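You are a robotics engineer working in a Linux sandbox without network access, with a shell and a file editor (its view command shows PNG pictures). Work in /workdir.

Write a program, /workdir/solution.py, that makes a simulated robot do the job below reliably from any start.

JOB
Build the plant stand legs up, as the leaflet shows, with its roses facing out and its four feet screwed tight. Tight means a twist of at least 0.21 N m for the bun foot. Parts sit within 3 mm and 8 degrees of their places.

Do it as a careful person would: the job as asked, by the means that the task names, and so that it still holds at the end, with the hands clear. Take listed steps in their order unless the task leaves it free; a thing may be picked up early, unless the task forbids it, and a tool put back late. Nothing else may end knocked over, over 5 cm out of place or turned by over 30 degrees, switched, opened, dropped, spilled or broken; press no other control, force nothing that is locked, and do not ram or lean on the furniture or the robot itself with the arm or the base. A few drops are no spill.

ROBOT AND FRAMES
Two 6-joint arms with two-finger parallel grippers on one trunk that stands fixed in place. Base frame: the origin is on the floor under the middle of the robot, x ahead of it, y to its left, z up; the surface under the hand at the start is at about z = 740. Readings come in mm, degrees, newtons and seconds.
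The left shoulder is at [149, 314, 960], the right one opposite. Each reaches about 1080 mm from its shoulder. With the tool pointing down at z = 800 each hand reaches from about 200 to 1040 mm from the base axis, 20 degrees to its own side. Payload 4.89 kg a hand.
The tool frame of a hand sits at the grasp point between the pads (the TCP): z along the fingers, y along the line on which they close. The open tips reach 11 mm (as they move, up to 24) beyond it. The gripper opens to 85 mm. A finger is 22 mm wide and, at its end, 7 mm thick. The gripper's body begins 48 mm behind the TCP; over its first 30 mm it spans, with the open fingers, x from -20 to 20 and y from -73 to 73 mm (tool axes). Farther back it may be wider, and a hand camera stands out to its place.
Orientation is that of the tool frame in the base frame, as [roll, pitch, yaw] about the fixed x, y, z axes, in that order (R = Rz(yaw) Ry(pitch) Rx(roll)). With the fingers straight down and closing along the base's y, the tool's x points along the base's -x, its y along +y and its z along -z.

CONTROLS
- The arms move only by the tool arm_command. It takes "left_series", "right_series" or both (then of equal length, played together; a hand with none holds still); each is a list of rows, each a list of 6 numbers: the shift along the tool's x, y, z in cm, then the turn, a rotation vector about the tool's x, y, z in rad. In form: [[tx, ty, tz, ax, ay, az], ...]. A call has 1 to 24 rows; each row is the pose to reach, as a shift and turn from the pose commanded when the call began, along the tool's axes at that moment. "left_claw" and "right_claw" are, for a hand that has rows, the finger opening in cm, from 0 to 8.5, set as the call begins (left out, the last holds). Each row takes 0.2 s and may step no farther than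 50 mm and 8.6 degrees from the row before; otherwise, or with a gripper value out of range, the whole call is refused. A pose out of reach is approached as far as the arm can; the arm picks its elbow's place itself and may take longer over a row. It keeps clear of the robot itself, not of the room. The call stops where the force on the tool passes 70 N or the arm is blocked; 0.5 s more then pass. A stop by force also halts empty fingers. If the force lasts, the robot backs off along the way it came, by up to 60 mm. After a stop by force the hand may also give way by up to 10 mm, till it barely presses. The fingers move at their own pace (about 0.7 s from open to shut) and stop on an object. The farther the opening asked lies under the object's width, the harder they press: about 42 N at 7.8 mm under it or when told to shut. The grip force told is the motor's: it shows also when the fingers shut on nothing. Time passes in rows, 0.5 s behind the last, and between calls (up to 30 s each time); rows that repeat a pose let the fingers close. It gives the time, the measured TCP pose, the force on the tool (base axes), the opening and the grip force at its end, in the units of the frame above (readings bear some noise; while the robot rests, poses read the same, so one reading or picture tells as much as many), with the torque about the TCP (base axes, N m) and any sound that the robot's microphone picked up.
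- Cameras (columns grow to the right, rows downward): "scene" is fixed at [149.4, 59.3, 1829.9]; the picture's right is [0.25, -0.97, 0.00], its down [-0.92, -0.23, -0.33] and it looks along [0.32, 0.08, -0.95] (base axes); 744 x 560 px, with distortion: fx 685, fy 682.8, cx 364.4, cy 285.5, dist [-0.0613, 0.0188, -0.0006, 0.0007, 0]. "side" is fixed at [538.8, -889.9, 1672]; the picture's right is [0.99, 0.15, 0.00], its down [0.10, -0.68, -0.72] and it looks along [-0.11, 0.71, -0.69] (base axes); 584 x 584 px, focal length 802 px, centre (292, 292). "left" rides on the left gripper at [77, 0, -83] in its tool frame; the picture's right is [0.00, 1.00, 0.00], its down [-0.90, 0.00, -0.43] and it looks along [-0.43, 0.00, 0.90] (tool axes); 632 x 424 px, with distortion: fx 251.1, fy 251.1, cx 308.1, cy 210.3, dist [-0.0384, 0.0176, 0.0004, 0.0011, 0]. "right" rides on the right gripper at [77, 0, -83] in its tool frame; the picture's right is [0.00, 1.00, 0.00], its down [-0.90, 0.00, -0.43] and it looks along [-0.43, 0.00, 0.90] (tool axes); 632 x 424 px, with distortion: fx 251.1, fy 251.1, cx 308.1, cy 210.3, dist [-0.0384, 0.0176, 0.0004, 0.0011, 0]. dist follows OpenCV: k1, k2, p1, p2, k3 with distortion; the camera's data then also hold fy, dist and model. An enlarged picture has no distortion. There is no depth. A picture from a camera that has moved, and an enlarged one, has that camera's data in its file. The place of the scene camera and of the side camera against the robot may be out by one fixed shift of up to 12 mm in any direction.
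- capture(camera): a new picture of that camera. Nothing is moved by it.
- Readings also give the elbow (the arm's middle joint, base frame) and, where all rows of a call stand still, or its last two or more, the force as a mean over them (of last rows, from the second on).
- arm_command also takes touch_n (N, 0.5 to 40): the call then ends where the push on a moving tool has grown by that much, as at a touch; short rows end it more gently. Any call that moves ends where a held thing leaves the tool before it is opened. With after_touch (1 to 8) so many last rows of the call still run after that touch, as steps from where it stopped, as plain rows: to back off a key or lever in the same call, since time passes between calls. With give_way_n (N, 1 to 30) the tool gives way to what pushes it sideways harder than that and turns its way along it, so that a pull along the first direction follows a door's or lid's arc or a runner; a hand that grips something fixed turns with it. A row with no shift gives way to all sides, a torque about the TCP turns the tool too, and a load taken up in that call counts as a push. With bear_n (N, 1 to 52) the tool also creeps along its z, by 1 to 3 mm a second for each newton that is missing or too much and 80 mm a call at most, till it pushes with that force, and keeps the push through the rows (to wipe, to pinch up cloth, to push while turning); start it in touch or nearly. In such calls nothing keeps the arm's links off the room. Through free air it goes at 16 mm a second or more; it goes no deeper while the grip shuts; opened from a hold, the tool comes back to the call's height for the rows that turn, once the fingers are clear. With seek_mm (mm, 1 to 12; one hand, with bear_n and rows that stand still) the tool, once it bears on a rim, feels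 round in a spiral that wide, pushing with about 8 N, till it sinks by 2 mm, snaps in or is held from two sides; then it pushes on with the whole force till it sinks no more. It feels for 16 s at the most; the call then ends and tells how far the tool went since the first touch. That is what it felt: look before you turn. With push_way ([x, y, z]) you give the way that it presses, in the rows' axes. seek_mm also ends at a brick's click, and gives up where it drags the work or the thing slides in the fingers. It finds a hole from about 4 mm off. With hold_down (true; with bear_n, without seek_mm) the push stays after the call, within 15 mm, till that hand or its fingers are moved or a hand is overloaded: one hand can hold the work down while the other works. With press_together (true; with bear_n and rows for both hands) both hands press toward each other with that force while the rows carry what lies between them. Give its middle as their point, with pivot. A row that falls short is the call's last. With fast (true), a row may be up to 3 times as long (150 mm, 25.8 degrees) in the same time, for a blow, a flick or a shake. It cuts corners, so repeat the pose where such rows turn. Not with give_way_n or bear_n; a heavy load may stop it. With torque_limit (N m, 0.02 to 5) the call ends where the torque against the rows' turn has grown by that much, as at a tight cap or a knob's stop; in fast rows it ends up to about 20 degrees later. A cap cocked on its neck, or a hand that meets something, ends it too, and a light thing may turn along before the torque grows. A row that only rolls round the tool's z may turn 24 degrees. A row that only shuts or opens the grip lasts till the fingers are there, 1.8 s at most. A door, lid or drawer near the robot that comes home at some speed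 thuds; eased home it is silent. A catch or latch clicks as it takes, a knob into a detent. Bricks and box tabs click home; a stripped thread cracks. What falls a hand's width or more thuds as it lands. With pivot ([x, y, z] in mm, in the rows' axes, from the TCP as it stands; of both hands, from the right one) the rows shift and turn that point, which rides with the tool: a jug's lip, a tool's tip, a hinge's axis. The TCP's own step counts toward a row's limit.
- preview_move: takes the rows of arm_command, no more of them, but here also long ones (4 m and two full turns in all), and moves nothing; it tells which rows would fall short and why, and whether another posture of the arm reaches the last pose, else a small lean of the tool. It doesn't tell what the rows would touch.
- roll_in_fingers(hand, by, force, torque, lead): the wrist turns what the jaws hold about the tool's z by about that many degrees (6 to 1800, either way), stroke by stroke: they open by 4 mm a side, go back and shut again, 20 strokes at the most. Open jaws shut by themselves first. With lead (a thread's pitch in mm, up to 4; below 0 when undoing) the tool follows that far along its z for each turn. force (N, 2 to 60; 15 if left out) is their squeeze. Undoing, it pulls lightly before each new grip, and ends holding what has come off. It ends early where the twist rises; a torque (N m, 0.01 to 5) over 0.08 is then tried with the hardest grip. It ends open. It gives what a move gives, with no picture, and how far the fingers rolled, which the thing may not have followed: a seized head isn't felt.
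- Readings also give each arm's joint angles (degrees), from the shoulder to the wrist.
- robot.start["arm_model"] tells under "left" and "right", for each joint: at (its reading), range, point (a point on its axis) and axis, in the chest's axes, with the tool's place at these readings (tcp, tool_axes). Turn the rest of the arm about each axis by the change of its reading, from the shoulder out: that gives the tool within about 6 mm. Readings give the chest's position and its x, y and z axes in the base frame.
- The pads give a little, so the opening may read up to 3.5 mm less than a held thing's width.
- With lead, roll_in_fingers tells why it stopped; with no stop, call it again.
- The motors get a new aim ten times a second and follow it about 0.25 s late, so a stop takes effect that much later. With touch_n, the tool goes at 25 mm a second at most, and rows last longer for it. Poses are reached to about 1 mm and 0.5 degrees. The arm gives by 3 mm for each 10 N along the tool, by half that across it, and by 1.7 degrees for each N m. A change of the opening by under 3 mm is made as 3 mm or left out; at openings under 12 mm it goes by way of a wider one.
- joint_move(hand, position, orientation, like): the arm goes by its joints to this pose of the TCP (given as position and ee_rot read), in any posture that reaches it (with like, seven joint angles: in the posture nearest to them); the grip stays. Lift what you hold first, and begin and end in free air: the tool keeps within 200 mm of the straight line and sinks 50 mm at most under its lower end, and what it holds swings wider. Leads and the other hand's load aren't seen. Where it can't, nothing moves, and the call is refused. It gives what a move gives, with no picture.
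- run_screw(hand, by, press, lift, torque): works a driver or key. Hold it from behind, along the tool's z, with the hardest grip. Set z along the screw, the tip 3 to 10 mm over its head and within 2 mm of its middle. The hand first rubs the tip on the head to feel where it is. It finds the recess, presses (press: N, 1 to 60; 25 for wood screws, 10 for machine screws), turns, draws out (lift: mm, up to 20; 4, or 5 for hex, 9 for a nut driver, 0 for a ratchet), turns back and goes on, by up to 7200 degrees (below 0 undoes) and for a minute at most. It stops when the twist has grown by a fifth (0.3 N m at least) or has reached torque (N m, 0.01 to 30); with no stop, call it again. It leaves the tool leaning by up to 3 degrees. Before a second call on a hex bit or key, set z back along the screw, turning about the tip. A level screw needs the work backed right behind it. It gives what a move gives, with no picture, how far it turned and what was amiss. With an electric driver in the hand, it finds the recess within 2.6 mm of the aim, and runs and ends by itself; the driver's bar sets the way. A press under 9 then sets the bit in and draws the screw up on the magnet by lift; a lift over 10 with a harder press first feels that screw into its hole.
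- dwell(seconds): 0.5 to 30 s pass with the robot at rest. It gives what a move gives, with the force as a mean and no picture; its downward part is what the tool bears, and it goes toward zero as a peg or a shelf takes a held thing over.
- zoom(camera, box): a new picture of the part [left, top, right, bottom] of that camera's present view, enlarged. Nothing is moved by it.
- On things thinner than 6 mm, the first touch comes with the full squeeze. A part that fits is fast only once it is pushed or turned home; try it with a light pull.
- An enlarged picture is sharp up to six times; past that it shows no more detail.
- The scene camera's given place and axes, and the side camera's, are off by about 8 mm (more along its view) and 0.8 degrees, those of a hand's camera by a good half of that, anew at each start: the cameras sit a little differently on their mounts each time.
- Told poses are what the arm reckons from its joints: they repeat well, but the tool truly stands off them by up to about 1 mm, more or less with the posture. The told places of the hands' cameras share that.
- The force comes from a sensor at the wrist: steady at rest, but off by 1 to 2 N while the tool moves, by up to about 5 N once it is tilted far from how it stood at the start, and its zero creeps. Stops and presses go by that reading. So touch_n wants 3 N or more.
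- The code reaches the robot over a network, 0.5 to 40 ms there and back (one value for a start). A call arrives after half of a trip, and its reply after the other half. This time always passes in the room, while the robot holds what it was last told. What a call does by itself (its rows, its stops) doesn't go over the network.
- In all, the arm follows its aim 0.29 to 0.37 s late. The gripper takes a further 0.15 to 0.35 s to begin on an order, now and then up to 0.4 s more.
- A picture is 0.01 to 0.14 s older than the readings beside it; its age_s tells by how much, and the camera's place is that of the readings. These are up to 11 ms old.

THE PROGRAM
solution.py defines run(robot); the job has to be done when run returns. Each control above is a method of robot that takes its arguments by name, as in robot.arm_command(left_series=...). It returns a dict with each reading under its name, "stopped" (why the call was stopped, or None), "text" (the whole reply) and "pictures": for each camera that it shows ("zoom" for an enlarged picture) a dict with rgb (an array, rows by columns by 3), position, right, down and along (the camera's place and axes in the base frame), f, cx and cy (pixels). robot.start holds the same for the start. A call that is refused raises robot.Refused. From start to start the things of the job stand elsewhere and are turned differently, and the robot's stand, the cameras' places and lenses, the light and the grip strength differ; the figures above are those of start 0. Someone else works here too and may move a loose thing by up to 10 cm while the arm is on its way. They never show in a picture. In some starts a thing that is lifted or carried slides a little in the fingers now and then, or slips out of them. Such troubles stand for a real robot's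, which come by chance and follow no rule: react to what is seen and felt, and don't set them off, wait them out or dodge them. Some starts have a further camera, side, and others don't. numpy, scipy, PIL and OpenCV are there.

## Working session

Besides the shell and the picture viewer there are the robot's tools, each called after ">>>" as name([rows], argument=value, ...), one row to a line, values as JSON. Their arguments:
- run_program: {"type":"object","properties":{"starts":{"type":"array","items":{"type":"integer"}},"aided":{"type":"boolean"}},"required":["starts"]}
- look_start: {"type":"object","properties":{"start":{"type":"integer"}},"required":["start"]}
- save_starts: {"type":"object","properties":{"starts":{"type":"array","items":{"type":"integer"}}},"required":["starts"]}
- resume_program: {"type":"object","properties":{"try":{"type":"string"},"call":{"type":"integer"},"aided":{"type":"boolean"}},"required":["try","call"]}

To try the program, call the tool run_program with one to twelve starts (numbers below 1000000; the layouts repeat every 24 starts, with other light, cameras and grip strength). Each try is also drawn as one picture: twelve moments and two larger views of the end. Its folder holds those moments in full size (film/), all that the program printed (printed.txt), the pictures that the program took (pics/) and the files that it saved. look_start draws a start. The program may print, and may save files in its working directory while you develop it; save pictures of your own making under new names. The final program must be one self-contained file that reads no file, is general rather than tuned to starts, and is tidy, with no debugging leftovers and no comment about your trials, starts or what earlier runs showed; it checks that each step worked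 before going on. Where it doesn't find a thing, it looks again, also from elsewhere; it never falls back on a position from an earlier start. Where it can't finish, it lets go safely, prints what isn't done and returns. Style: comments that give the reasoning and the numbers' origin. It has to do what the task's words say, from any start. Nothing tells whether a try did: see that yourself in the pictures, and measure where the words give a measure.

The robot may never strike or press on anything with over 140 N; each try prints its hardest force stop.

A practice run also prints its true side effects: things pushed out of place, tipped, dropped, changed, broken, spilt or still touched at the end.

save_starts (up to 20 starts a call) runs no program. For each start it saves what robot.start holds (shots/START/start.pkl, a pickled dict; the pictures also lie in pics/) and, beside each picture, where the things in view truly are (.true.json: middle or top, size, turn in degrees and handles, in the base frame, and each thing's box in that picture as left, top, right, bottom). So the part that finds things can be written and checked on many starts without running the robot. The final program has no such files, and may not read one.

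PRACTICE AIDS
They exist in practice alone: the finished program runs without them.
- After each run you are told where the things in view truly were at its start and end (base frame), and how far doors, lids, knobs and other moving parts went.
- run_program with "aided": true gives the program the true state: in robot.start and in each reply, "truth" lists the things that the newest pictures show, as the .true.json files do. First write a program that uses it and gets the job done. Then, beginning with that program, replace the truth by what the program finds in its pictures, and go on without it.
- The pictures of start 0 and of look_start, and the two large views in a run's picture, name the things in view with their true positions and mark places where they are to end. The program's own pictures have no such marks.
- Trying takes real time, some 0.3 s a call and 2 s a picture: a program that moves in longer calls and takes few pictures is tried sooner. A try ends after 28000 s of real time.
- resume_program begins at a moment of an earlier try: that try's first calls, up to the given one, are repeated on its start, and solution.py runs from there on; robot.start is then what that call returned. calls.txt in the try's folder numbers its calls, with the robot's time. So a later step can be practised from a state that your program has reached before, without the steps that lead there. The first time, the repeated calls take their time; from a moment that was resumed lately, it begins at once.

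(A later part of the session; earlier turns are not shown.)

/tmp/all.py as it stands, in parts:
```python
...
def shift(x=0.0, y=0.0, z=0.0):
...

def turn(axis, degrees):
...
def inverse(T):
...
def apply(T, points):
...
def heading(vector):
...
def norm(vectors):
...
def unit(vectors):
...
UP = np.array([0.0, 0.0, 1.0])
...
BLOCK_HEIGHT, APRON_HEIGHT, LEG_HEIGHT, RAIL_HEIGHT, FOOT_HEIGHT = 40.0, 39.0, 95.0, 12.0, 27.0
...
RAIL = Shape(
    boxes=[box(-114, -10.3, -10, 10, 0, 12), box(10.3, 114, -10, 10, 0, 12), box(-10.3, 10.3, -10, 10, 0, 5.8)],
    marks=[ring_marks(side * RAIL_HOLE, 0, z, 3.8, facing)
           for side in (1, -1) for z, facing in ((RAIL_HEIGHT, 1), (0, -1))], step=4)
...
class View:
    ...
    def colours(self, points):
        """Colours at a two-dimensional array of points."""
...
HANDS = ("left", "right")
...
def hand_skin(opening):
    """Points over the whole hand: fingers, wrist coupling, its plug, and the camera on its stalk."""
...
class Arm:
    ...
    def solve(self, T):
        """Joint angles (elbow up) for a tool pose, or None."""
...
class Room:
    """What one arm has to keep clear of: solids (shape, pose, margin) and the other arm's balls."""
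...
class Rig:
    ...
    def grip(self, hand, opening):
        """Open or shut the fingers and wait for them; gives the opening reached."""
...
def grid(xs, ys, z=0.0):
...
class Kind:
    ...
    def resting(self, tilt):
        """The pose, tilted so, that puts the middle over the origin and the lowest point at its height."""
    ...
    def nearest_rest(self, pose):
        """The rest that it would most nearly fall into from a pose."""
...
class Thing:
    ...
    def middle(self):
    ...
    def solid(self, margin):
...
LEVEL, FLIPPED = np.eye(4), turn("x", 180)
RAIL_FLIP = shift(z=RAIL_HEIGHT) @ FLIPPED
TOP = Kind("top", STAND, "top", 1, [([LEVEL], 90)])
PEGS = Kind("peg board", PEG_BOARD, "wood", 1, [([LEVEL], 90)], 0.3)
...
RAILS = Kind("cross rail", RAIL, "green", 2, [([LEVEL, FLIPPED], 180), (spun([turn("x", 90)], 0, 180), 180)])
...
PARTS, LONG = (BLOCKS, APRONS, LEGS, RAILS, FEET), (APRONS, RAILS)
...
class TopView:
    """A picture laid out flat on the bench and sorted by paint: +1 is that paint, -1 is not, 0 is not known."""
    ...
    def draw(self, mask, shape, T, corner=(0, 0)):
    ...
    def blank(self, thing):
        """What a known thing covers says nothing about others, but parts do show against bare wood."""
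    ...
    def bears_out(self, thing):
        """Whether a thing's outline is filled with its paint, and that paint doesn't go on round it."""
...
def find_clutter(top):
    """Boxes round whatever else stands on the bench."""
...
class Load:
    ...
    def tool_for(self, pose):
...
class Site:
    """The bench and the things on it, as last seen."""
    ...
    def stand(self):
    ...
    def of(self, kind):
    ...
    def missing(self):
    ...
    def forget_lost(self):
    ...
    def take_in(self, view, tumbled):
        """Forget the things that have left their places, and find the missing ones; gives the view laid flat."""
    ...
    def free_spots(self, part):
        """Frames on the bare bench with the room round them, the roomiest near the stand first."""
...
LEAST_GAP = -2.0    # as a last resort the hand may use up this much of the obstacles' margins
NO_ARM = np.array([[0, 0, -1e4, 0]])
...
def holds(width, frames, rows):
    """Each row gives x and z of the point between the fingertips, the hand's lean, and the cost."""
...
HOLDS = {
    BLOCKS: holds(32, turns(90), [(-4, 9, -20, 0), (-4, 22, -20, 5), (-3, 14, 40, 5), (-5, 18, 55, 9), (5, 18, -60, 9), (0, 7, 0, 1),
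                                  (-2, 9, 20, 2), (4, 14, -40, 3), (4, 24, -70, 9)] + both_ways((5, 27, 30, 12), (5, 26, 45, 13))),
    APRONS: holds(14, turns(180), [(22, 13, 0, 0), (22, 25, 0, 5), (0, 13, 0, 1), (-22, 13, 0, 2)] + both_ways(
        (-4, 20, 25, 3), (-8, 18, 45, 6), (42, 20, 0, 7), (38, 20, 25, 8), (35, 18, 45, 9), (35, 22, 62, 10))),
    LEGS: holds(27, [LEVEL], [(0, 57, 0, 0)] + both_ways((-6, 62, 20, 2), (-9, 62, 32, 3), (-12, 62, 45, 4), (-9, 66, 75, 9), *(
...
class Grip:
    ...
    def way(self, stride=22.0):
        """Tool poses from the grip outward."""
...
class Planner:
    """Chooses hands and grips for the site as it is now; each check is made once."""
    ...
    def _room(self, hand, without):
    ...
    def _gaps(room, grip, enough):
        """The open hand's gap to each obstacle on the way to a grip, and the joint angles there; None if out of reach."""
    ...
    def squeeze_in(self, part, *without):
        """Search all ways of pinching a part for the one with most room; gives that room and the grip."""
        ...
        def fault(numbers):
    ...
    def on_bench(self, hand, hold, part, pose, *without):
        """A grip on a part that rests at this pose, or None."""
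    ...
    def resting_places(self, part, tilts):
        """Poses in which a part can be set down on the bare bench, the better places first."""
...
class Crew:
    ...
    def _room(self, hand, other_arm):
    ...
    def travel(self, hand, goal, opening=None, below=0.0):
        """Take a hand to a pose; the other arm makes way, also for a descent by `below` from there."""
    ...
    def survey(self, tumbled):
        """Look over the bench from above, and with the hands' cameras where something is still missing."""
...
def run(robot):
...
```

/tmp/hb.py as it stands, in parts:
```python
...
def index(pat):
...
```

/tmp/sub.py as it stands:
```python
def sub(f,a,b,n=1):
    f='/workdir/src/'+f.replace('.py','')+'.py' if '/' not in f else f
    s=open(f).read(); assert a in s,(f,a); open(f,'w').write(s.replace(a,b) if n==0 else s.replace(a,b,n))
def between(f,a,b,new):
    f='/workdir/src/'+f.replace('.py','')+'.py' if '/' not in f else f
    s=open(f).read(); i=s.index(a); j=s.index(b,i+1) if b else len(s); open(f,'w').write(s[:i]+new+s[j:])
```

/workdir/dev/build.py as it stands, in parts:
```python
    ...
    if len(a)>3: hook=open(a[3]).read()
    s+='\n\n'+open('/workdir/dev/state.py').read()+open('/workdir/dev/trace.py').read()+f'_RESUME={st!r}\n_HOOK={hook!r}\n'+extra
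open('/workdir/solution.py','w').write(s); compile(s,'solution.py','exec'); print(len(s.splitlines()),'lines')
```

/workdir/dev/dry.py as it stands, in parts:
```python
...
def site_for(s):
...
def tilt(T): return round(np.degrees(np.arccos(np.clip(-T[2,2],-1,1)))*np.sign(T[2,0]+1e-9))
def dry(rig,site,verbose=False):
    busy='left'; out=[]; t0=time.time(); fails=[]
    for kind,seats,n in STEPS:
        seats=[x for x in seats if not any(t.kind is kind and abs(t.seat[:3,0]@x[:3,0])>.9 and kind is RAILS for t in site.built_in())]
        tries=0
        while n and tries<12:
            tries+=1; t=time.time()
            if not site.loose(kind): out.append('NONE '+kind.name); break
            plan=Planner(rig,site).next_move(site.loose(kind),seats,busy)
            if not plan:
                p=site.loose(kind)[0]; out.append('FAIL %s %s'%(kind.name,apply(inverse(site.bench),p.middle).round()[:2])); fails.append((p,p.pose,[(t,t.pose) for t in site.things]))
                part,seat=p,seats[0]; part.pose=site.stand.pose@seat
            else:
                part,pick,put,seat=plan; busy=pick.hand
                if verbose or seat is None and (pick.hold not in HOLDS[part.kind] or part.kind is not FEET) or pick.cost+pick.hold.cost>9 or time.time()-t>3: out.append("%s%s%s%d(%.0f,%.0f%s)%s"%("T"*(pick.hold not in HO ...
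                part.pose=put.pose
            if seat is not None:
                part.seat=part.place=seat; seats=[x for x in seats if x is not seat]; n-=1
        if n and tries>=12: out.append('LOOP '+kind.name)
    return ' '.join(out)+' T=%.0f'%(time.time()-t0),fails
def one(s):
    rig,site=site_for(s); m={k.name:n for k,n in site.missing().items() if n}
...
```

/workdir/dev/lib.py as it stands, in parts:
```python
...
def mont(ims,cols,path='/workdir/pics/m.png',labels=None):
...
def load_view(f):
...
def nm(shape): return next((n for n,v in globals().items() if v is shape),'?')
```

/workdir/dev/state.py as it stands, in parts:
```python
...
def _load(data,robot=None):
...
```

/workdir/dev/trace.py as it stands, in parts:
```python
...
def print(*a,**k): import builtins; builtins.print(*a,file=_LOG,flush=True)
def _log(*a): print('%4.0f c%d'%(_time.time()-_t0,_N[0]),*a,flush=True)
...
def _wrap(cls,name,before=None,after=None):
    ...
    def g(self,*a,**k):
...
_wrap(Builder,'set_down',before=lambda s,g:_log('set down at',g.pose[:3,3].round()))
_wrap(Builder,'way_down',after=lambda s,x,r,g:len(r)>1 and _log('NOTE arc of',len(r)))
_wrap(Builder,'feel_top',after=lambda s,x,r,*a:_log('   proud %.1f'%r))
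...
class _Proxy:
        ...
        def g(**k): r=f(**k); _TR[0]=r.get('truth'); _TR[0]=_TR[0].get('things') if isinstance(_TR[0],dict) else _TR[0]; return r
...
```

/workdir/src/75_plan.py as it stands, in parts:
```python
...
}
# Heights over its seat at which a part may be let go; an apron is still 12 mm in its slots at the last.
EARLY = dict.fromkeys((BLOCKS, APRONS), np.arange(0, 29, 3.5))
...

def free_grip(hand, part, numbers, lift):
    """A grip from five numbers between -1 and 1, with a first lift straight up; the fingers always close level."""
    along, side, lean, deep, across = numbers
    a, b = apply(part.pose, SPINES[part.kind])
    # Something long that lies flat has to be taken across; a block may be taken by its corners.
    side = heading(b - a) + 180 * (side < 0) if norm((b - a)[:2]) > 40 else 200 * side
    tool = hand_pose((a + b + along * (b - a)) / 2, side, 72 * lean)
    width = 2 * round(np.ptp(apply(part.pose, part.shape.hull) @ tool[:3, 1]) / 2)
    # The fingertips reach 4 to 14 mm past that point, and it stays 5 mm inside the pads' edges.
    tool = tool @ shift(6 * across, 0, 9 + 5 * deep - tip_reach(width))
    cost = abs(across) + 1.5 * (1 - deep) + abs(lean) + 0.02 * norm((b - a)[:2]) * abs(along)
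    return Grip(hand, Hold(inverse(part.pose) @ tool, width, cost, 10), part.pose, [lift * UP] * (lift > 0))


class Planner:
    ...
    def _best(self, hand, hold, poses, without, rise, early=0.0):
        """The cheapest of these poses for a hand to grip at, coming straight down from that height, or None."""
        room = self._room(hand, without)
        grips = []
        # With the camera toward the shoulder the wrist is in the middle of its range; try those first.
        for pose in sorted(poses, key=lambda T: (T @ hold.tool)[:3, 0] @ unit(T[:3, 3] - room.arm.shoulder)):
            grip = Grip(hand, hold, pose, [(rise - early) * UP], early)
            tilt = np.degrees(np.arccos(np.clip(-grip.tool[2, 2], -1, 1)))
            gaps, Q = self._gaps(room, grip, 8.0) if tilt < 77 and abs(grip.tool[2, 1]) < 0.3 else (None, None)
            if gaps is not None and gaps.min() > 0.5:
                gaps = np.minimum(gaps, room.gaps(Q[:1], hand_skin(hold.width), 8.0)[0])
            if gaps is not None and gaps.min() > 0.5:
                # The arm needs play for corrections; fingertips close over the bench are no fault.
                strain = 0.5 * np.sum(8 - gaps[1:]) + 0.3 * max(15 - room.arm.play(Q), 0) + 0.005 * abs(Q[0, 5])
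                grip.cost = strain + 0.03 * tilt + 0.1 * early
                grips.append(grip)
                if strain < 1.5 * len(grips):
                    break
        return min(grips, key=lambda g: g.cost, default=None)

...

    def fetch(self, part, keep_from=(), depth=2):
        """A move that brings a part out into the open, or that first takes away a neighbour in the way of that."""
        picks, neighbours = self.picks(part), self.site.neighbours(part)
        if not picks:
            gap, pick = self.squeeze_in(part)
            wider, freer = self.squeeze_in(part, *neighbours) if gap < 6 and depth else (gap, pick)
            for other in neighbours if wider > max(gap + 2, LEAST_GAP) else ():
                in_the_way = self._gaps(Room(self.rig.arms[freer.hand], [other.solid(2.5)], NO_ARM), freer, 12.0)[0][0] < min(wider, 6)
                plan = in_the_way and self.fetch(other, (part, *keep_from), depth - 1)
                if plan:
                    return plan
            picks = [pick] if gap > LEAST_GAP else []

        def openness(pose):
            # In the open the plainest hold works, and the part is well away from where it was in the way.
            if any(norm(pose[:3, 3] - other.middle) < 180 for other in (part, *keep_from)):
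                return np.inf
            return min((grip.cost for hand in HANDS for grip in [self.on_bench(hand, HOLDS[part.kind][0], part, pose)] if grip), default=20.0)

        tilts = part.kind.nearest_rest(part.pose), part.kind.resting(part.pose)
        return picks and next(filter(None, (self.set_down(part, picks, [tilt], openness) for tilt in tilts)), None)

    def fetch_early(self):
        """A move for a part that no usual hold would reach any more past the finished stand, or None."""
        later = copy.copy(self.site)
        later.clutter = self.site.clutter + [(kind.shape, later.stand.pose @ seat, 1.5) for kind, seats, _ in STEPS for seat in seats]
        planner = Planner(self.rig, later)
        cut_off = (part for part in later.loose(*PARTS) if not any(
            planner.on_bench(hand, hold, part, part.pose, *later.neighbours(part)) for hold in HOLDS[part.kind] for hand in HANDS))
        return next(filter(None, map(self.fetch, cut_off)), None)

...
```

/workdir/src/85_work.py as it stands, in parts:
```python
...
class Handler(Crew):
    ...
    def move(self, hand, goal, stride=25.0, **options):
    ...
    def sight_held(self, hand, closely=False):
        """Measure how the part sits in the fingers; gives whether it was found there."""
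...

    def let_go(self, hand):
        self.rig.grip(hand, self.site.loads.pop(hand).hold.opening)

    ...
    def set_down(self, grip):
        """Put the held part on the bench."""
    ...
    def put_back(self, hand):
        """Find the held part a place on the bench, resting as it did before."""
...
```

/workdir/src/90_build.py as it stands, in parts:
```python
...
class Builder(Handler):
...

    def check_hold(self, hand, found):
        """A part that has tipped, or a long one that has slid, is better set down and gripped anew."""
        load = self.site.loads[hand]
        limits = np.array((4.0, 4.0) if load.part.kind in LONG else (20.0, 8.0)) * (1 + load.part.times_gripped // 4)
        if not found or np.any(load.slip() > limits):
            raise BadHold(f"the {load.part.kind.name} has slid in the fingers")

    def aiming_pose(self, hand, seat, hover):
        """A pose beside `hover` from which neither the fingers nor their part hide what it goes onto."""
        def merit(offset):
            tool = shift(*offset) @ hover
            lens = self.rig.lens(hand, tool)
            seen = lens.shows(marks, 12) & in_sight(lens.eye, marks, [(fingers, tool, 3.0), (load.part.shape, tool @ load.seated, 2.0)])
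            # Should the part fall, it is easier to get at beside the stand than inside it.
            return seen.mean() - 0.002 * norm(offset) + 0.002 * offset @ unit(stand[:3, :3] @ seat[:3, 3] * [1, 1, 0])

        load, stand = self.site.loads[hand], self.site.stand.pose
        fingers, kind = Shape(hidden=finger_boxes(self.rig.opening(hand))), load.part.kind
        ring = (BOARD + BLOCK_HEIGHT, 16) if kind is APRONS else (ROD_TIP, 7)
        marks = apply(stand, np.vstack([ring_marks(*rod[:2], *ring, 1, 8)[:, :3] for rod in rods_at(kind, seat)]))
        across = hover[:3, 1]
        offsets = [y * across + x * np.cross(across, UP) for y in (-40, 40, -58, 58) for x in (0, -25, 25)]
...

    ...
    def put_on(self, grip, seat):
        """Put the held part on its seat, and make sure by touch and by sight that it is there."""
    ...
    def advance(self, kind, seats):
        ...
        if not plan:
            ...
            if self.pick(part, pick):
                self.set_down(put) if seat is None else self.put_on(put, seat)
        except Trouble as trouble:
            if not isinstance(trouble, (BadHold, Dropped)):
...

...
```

```bash
cd /workdir; cat > /tmp/e3.py <<'EOF'
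exec(open('/tmp/sub.py').read())
sub('75_plan','''# Heights over its seat at which''','''# Taken by one end, the fingers pointing along it, a rail serves as a rake.
RAKE_HOLDS = holds(20, [LEVEL, RAIL_FLIP], [(-85, 9.8, -45, 20)])
HOLDS[RAILS] += RAKE_HOLDS
# Heights over its seat at which''')
sub('75_plan','''def free_grip(hand''','''class Stroke(Grip):
    """A rail comes down behind a part, its tip slanting away, and draws it toward a side; the pose is the rail's last."""

    def __init__(self, hand, hold, part, bench, side, slant, length):
        frame = shift(*part.middle[:2], bench[2, 3]) @ turn("z", side)
        x, _, z = apply(inverse(frame) @ part.pose, part.shape.hull).T
        behind = np.max(z * np.tan(np.radians(slant)) - x) + 12
        pose = frame @ shift(length - behind, 0, 6) @ turn("y", 90 + slant) @ shift(-RAIL.bounds[1, 0], 0, -RAIL_HEIGHT)
        self.part, self.pull, self.style = part, length * frame[:3, 0], (side, slant, length)
        super().__init__(hand, hold, pose if hold.tool[2, 2] < 0 else pose @ RAIL_FLIP, [-self.pull, (z.max() + 15) * UP - self.pull])


def free_grip(hand''')
sub('75_plan','''    def fetch(self, part, keep_from=(), depth=2):''','''    def best_stroke(self, part):
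        """The stroke that brings a part nearest to a shoulder, and the neighbours in its way; or None."""
        neighbours, hold, rated = self.site.neighbours(part), RAKE_HOLDS[0], []
        skin = np.vstack([hand_skin(hold.width), apply(inverse(hold.tool), RAILS.skin)])
        for hand in HANDS:
            arm, fixed = self.rig.arms[hand], self._room(hand, (part, *neighbours))
            loose, toward = Room(arm, [t.solid(2.5) for t in neighbours], NO_ARM), arm.shoulder - part.middle
            # A slant of 20 degrees would tip a standing leg over.
            slants = (0, 10) if np.ptp(apply(part.pose, part.shape.hull)[:, 2]) > 60 else (0, 10, 20)
            for side, slant, length in itertools.product(heading(toward) + np.arange(-60, 61, 10), slants, (70, 110, 150)):
                stroke = Stroke(hand, hold, part, self.site.bench, side, slant, length)
                Q = [arm.solve(T) for T in stroke.way(20.0)]
                if all(q is not None for q in Q):
                    drawn = apply(inverse(stroke.tool) @ shift(*stroke.pull) @ part.pose, part.kind.skin)
                    gaps = [np.minimum(room.gaps(np.array(Q), skin, 10.0).min(0), room.gaps(np.array(Q[:length // 20]), drawn, 10.0).min(0))
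                            for room in (fixed, loose)]
                    gap, in_the_way = gaps[0][1:].min(), [t for t, g in zip(neighbours, gaps[1]) if g < 5]
                    if gap > 4:
                        rated.append((gap + 0.1 * stroke.pull @ unit(toward) - 4 * len(in_the_way), stroke, in_the_way))
        return max(rated, key=lambda r: r[0])[1:] if rated else None

    def rake(self, part, keep_from, depth):
        """A move in which a rail draws a part toward the robot, or one that makes ready for that; or None."""
        def pick_at(rail, pose):
            return min(filter(None, (self.on_bench(stroke.hand, hold, rail, pose) for hold in RAKE_HOLDS)), key=lambda g: g.cost, default=None)

        rails = [rail for rail in self.site.loose(RAILS) if rail is not part]
        stroke, in_the_way = rails and self.best_stroke(part) or (None, ())
        if in_the_way or not stroke:
            return in_the_way and depth and self.fetch(in_the_way[0], (part, *keep_from), depth - 1)
        for rail in rails:
            pick = pick_at(rail, rail.pose)
            if pick:
                return rail, pick, Stroke(pick.hand, pick.hold, part, self.site.bench, *stroke.style), None
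        moves = (self.set_down(rail, self.picks(rail), [RAILS.nearest_rest(rail.pose)],
                               lambda pose: getattr(pick_at(rail, pose), "cost", np.inf)) for rail in rails)
        return next(filter(None, moves), None)

    def fetch(self, part, keep_from=(), depth=2):''')
sub('75_plan','''            picks = [pick] if gap > LEAST_GAP else []
''','''            plan = (gap < 2 or part.mishaps) and self.rake(part, keep_from, depth)
            if plan:
                return plan
            picks = [pick] if gap > LEAST_GAP else []
''')
sub('90_build','''                self.set_down(put) if seat is None else self.put_on(put, seat)
''','''                if seat is not None:
                    self.put_on(put, seat)
                else:
                    self.rake(put) if isinstance(put, Stroke) else self.set_down(put)
''')
# check_hold moves to the handler
s=open('/workdir/src/90_build.py').read(); i=s.index('    def check_hold'); j=s.index('    def aiming_pose'); ch=s[i:j]
open('/workdir/src/90_build.py','w').write(s[:i]+s[j:])
sub('85_work','    def let_go(self',ch+'    def let_go(self')
open('/workdir/src/85_work.py','a').write('''
    def rake(self, stroke):
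        """Draw a part toward the robot with the held rail, put the rail down, and see where the part has got to."""
        rig, site, hand = self.rig, self.site, stroke.hand
        rise = stroke.out[-1][2]
        self.travel(hand, stroke.way()[-1], below=rise)
        self.check_hold(hand, self.sight_held(hand))
        end = site.loads[hand].tool_for(stroke.pose)
        stroke.part.lost = True
        # The stroke ends with a step back, so that the rail doesn't tip the part as it rises.
        for offset in stroke.out[::-1] + [0 * UP, -8 * unit(stroke.pull), rise * UP - 8 * unit(stroke.pull)]:
            self.move(hand, shift(*offset) @ end, 5.0, touch_n=8)
        self.put_back(hand)
        site.forget_lost()
        self.survey(True)
''')
EOF
python3 /tmp/e3.py; python3 dev/build.py
python3 - <<'EOF'
s=open('/workdir/dev/dry.py').read()
s=s.replace("""                part.pose=put.pose
""","""                if isinstance(put,Stroke): out.append('RAKE%s'%np.round(put.style).tolist()); put.part.pose=shift(*put.pull*(1-12/norm(put.pull)))@put.part.pose
                else: part.pose=put.pose
""").replace("if verbose or seat is None and","if verbose or part.kind is RAILS and seat is None or seat is None and")
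open('/workdir/dev/dry.py','w').write(s)
EOF
OMP_NUM_THREADS=1 timeout 570 python3 dev/dry.py 9 10 13 23
```

```text
2757 lines
9  *Rr0(0,0) 11s *Rr45(8,0) 10s RAKE[-197.0, 10.0, 110.0] *Br20(3,1) T*Br7(0,1) 11s T=44
10  *Rr0(0,0) 17s *Rr45(5,0) 17s RAKE[-207.0, 10.0, 110.0] *Lr-32(1,1) 20s T*Fr34(0,1) 18s T*Br-35(0,1) 12s *Br0(0,1) T=99
13  Br20(1,4e21) 20s FAIL bun foot [ 437. -115.] T=41
23  T*Fl7(0,0) 22s *Ll-27(1,1) 6s T=38
```

```bash
cd /workdir; cat > /tmp/r13.py <<'EOF'
import sys; sys.path.insert(0,'/workdir/dev')
from dry import *
rig,site=site_for(13); B=inverse(site.bench); P=Planner(rig,site)
part=min(site.loose(*PARTS),key=lambda t:norm(apply(B,t.middle)[:2]-(437,-115)))
print([(t.kind.name,apply(B,t.middle).round()[:2].tolist()) for t in site.neighbours(part)[:4]],apply(B,site.of(PEGS)[0].middle),[apply(B@c[1],c[0].bounds).round().tolist() for c in site.clutter])
print(P.picks(part)); t=time.time(); print(P.squeeze_in(part)[0],time.time()-t); t=time.time()
r=P.best_stroke(part); print(r and (r[0].style,[(t.kind.name,apply(B,t.middle).round()) for t in r[1]]),time.time()-t)
room=P._room('right',(part,*site.neighbours(part))); hold=RAKE_HOLDS[0];skin = np.vstack([hand_skin(hold.width), apply(inverse(hold.tool), RAILS.skin)])
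for side in (170,180,190,200):
  for length in (50,70,110):
    st=Stroke('right',hold,part,site.bench,side+heading(site.bench[:3,0]),10,length); Q=np.array([room.arm.solve(T) for T in st.way(20.)])
    drawn = apply(inverse(st.tool) @ shift(*st.pull) @ part.pose, part.kind.skin)
    print(side,length,room.gaps(Q,skin,10.).min(0).round(),room.gaps(Q[:length//20],drawn,10.).min(0).round())
print([nm(s[0]) for s in room.solids])
EOF
OMP_NUM_THREADS=1 python3 /tmp/r13.py
```

```text
[('leg', [363.0, -90.0]), ('bun foot', [254.0, -71.0]), ('leg', [296.0, -266.0]), ('bun foot', [214.0, -202.0])] [ 310.52 -218.31   15.46] [[[71.0, -1000.0, -0.0], [125.0, -955.0, 65.0]], [[164.0, -1000.0, -0.0], [210.0, -950.0, 65.0]], [[251.0, -995.0, -0.0], [297.0, -941.0, 65.0]], [[401.0, -1000.0, -0.0], [597.0, -902.0, 265.0]]]
[]
3.4737042197076846 5.438117742538452
((np.float64(-218.43227045802416), 20, 150), [('leg', array([363., -90.,  47.]))]) 1.4620401859283447Traceback (most recent call last):
  File "/tmp/r13.py", line 11, in <module>
    st=Stroke('right',hold,part,site.bench,side+heading(site.bench[:3,0]),10,length); Q=np.array([room.arm.solve(T) for T in st.way(20.)])
                                                                                        ~~~~~~~~^^^^^^^^^^^^^^^^^^^^^^^^^^^^^^^^^^^^^^^^^^
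ValueError: setting an array element with a sequence. The requested array has an inhomogeneous shape after 1 dimensions. The detected shape was (7,) + inhomogeneous part.
```

```bash
cd /workdir; cat > /tmp/r13.py <<'EOF'
import sys; sys.path.insert(0,'/workdir/dev')
from dry import *
rig,site=site_for(13); B=inverse(site.bench); P=Planner(rig,site)
part=min(site.loose(*PARTS),key=lambda t:norm(apply(B,t.middle)[:2]-(437,-115)))
gap,g=P.squeeze_in(part); print(gap,tilt(g.tool),g.out,g.tool[:3,3],P._gaps(P._room('right',(part,)),g,12.)[0].round(1))
print([apply(B,T[:3,3]).round().tolist() for T in site.free_spots(part)[:14]])
for pose in list(P.resting_places(part,[LEVEL]))[:14]:
    put=P.on_bench('right',g.hold,part,pose); print(apply(B,pose[:3,3]).round(),put and put.cost)
print(P.squeeze_in(part,*site.neighbours(part))[0])
print(P.fetch(part))
EOF
OMP_NUM_THREADS=1 python3 /tmp/r13.py
```

```text
3.4737042197076846 -26 [array([ 0.,  0., 60.])] [1065.4  -393.98  767.81] [ 1.4 12.  12.  12.   4.1  3.5 12.  12.  12.   3.5 12.  12.  12.  12.  12.  12.  12.  12.  12.  12.  12.  12.  12.  12.  12.  12.  12.  12.  12.  12.  12. ]
[[430.0, -705.0, -0.0], [460.0, -105.0, -0.0], [490.0, -705.0, 0.0], [415.0, -765.0, 0.0], [475.0, -765.0, 0.0], [520.0, -105.0, 0.0], [445.0, -810.0, -0.0], [505.0, -810.0, 0.0], [385.0, -825.0, 0.0], [100.0, -390.0, 0.0], [340.0, -870.0, 0.0], [100.0, -240.0, 0.0], [535.0, -735.0, -0.0], [115.0, -60.0, -0.0]]
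[ 430. -705.   -0.] None
[ 460. -105.   -0.] None
[ 490. -705.    0.] None
[ 415. -765.    0.] None
[ 475. -765.    0.] None
[ 520. -105.    0.] None
[ 445. -810.   -0.] None
[ 505. -810.    0.] None
[ 385. -825.    0.] None
[ 100. -390.    0.] None
[ 340. -870.    0.] None
[ 100. -240.    0.] None
[ 535. -735.   -0.] None
[115. -60.  -0.] None
-6.64517961634516
None
```

```bash
cd /workdir; cat > /tmp/e4.py <<'EOF'
exec(open('/tmp/sub.py').read())
between('75_plan','    def fetch(self, part','    def fetch_early','''    def fetch(self, part, keep_from=(), depth=2):
        """A move that brings a part out into the open, or that first takes away a neighbour in the way of that."""
        def openness(pose):
            # In the open the plainest hold works, and the part is well away from where it was in the way.
            if any(norm(pose[:3, 3] - other.middle) < 180 for other in (part, *keep_from)):
                return np.inf
            return min((grip.cost for hand in HANDS for grip in [self.on_bench(hand, HOLDS[part.kind][0], part, pose)] if grip), default=20.0)

        def lift_out(picks):
            tilts = part.kind.nearest_rest(part.pose), part.kind.resting(part.pose)
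            return next(filter(None, (self.set_down(part, picks, [tilt], openness) for tilt in tilts)), None)

        picks, neighbours = self.picks(part), self.site.neighbours(part)
        if picks:
            return lift_out(picks)
        gap, pick = self.squeeze_in(part)
        wider, freer = self.squeeze_in(part, *neighbours) if gap < 6 and depth else (gap, pick)
        for other in neighbours if wider > max(gap + 2, 2) else ():
            in_the_way = self._gaps(Room(self.rig.arms[freer.hand], [other.solid(2.5)], NO_ARM), freer, 12.0)[0][0] < min(wider, 6)
            plan = in_the_way and self.fetch(other, (part, *keep_from), depth - 1)
            if plan:
                return plan
        return (gap > 2 and not part.mishaps and lift_out([pick]) or self.rake(part, keep_from, depth)
                or gap > LEAST_GAP and lift_out([pick]))

''')
sub('75_plan','''            if gaps is not None and gaps.min() > 0.5:
                gaps = np.minimum(gaps, room.gaps(Q[:1], hand_skin(hold.width), 8.0)[0])
            if gaps is not None and gaps.min() > 0.5:
                # The arm needs play for corrections; fingertips close over the bench are no fault.
''','''            if gaps is not None and gaps.min() > 0.5:
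                gaps = np.minimum(gaps, room.gaps(Q[:1], hand_skin(hold.width), 8.0)[0])
            # Fingertips close over the bench, which is the first obstacle, are no fault; the arm needs play for corrections.
            if gaps is not None and gaps[0] > -0.5 and gaps[1:].min() > 0.5:
''')
sub('75_plan','''            if gaps is not None and gaps.min() > 0.5:
                gaps = np.minimum''','''            if gaps is not None and gaps.min() > -0.5:
                gaps = np.minimum''')
EOF
python3 /tmp/e4.py; python3 dev/build.py; OMP_NUM_THREADS=1 timeout 575 python3 dev/dry.py
```

```text
2757 lines
0  T*Bl40(0,2) 12s Bl30(1,4e14) *Ar-25(1,3) 3s T=37
1  Br20(1,4e21) 3s T=12
2  *Fr-20(7,1) Br20(1,4e21) 3s Br30(2,7e14) T=14
3   T=11
4  *Ll-28(4,1) 4s T=18
5   T=15
6  *Bl-20(4,1) *Ll-28(1,1) 4s T=19
7  T*Lr38(0,1) 11s T*Br-10(0,0) 12s T=36
8  Bl20(1,4e21) 3s T*Bl-37(0,1) 14s T*Bl8(0,1) 14s *Ar0(2,0) T=48
9  *Rr0(0,0) 10s *Rr45(8,0) 9s RAKE[-197.0, 10.0, 110.0] *Br20(3,1) T*Br7(0,1) 11s T=41
10  *Rr0(0,0) 16s *Rr45(5,0) 16s RAKE[-207.0, 10.0, 110.0] *Lr-32(1,1) 19s T*Fr34(0,1) 17s T*Br-35(0,1) 11s *Br0(0,1) T=93
11  *Ar0(0,0) T=19
12  *Bl20(3,1) T=14
13  T*Fr-26(0,1) 14s T=26
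14   T=15
15  T*Bl-9(0,0) 24s Bl20(1,4e21) 3s T=45
16  Ll-45(4,1) T=14
17  T*Bl29(0,1) 13s Bl30(2,4e14) T=30
18  Bl20(1,4e21) 3s T*Bl28(0,1) 14s *Ll-27(1,3) 4s T=35
19  *Bl40(2,1) T=17
20   T=12
21  *Bl0(3,0) 3s *Fl-32(1,1) 3s *Fl-20(4,1) 3s T=28
22  *Bl-45(5,2) T=18
23  T*Fl7(0,0) 26s *Ll-27(1,1) 6s T=44
```

```bash
cd /workdir; cat > /tmp/sv.py <<'EOF'
import sys; sys.path.insert(0,'/workdir/dev')
from lib import *; from lib import _load
def one(run):
    fs=sorted(glob.glob(f'{run}/v*_mosaic.pkl')); sf=sorted(glob.glob(f'{run}/state*.pkl'))
    if not fs or not sf: return run
    v=load_view(fs[0]); old=_load(open(sf[0],'rb').read())[0].site
    site=Site(old.bench,{}); site.things=[Thing(TOP,old.stand.pose)]
    top=site.take_in(v,len(sys.argv)>1); cl=find_clutter(top)
    return run[-11:],{k.name:n for k,n in site.missing().items() if n},len(old.clutter),len(cl),[c[0].bounds[:,:2].round().tolist() for c in cl if c[0].bounds[1,1]>-850]
import multiprocessing as mp
with mp.Pool(2) as p:
    for l in p.imap(one,sorted(glob.glob('runs/023_*')+glob.glob('runs/030_*')+glob.glob('runs/022_*'))): print(l,flush=True)
EOF
OMP_NUM_THREADS=1 python3 /tmp/sv.py
```

```text
('022_start13', {}, 4, 4, [])
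('022_start14', {}, 6, 4, [])
('022_start15', {}, 4, 4, [])
('022_start16', {}, 5, 4, [])
('022_start18', {}, 4, 5, [])
('022_start20', {}, 5, 4, [])
('022_start22', {}, 4, 6, [])
('/022_start7', {}, 4, 4, [])
('023_start24', {}, 4, 4, [[[486.0, -628.0], [588.0, -607.0]]])
('023_start26', {}, 5, 5, [])
('023_start30', {}, 5, 4, [])
('023_start31', {}, 3, 3, [])
runs/023_start32
runs/023_start35
('023_start37', {}, 4, 4, [])
('023_start39', {}, 5, 5, [])
('023_start41', {}, 4, 4, [])
('023_start42', {}, 0, 0, [])
('023_start43', {}, 4, 4, [])
('023_start45', {'corner block': 4, 'leg': 3, 'bun foot': 2}, 3, 3, [])
('030_start24', {}, 4, 4, [[[486.0, -628.0], [588.0, -607.0]]])
('030_start26', {}, 5, 5, [])
('030_start30', {}, 4, 5, [])
('030_start32', {}, 7, 7, [])
('030_start35', {'bun foot': 1}, 4, 4, [])
('030_start39', {}, 6, 6, [])
('030_start42', {}, 0, 0, [])
('030_start45', {}, 4, 4, [])
```

```bash
cd /workdir; cat > /tmp/sv2.py <<'EOF'
import sys; sys.path.insert(0,'/workdir/dev')
from lib import *; from lib import _load
ims=[]
for run in ('runs/023_start45','runs/030_start35'):
    fs=sorted(glob.glob(f'{run}/v*_mosaic.pkl')); sf=sorted(glob.glob(f'{run}/state*.pkl'))
    v=load_view(fs[0]); old=_load(open(sf[0],'rb').read())[0].site
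    top=TopView(v,old.bench)
    for t in old.things:
        if t.kind not in PARTS: top.blank(t)
    for t in old.loose(*PARTS):
        inside=top.draw(np.zeros(top.seen.shape,np.uint8),t.shape,t.pose); rim = cv2.dilate(inside, np.ones((9, 9), np.uint8)) > cv2.dilate(inside, np.ones((5, 5), np.uint8)); p=top.paints[t.kind.paint]
        if not top.bears_out(t): print(run,t.kind.name,round(t.support,2),p[inside>0].mean(),np.mean(p[rim]>0.2),np.mean(p[rim]>0.5))
    ims.append(Image.fromarray(np.uint8(127+127*top.paints['white'])).convert('RGB')); ims.append(Image.fromarray(np.uint8(np.clip(v.colours(apply(old.bench,grid(np.arange(-30,630,1.5),np.arange(-1000,30,1.5)))),0,255))))
mont(ims,2)
EOF
OMP_NUM_THREADS=1 python3 /tmp/sv2.py
```

```text
runs/023_start45 corner block 0.84 0.0 0.0 0.0
runs/023_start45 corner block 0.93 0.0 0.0 0.0
runs/023_start45 leg 0.76 0.0 0.0 0.0
runs/023_start45 corner block 0.88 0.0 0.0 0.0
runs/023_start45 bun foot 0.96 0.0 0.0 0.0
runs/023_start45 corner block 0.86 0.0 0.0 0.0
runs/023_start45 bun foot 0.83 0.0 0.0 0.0
runs/023_start45 leg 0.76 0.0 0.0 0.0
runs/023_start45 leg 0.67 0.0 0.0 0.0
runs/030_start35 bun foot 0.92 0.0 0.0 0.0
```

View /workdir/pics/m.png

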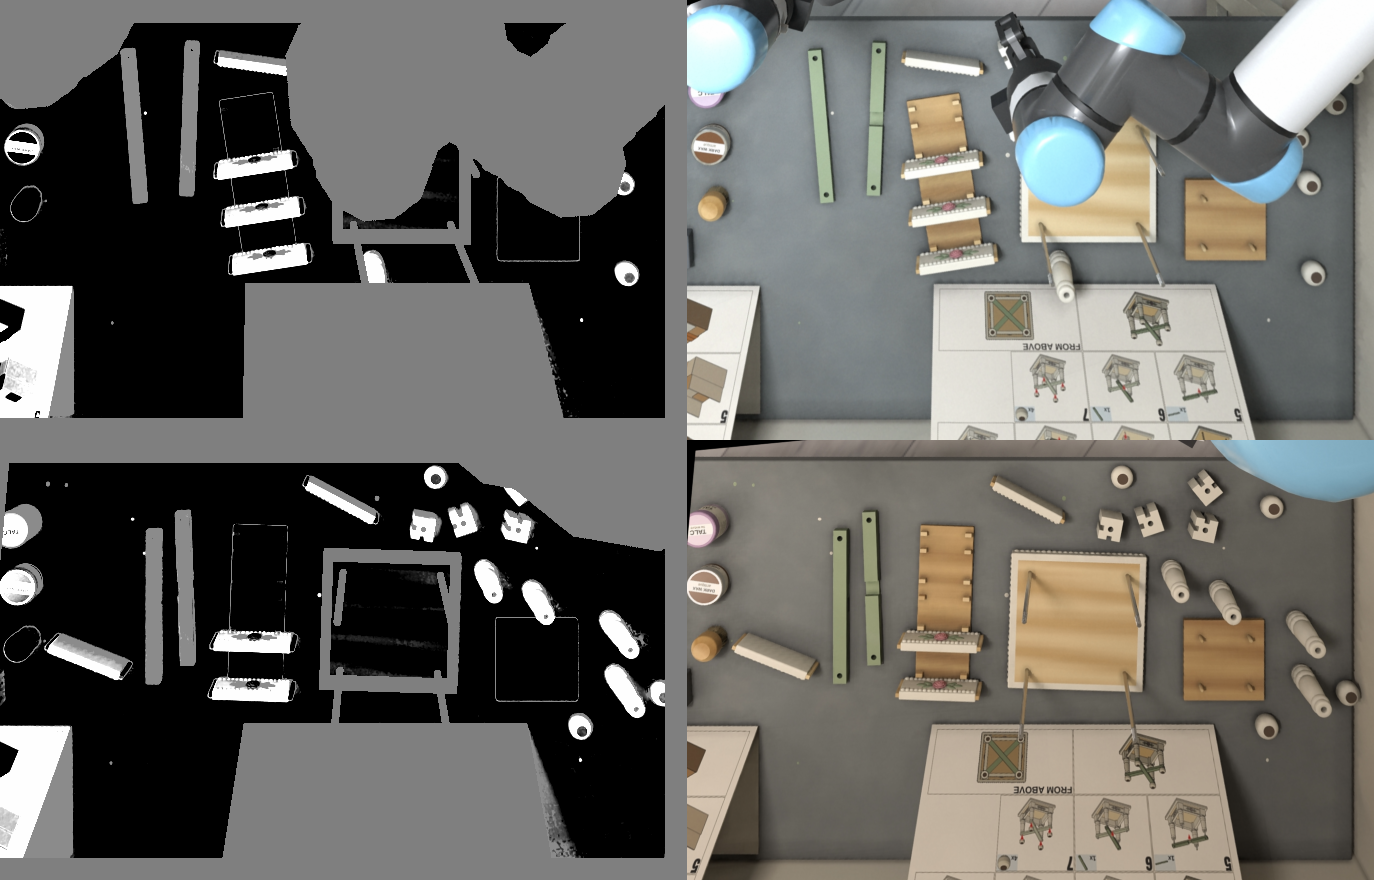

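```bash
cd /workdir; python3 - <<'EOF'
s=open('dev/trace.py').read()
s=s.replace("_wrap(Builder,'way_down'","_wrap(Builder,'rake',before=lambda s,g:_log('NOTE rake',g.part.kind.name,g.part.middle.round(),np.round(g.style)))\n_wrap(Builder,'way_down'")
open('dev/trace.py','w').write(s)
EOF
OMP_NUM_THREADS=1 timeout 400 python3 dev/dry2.py 0 1; python3 dev/build.py t
```

```text
0 picks 23 rows 1482 off 0 gap 99 T=61  | 
1 picks 19 rows 1101 off 0 gap 91 T=20  | 
2904 lines
```

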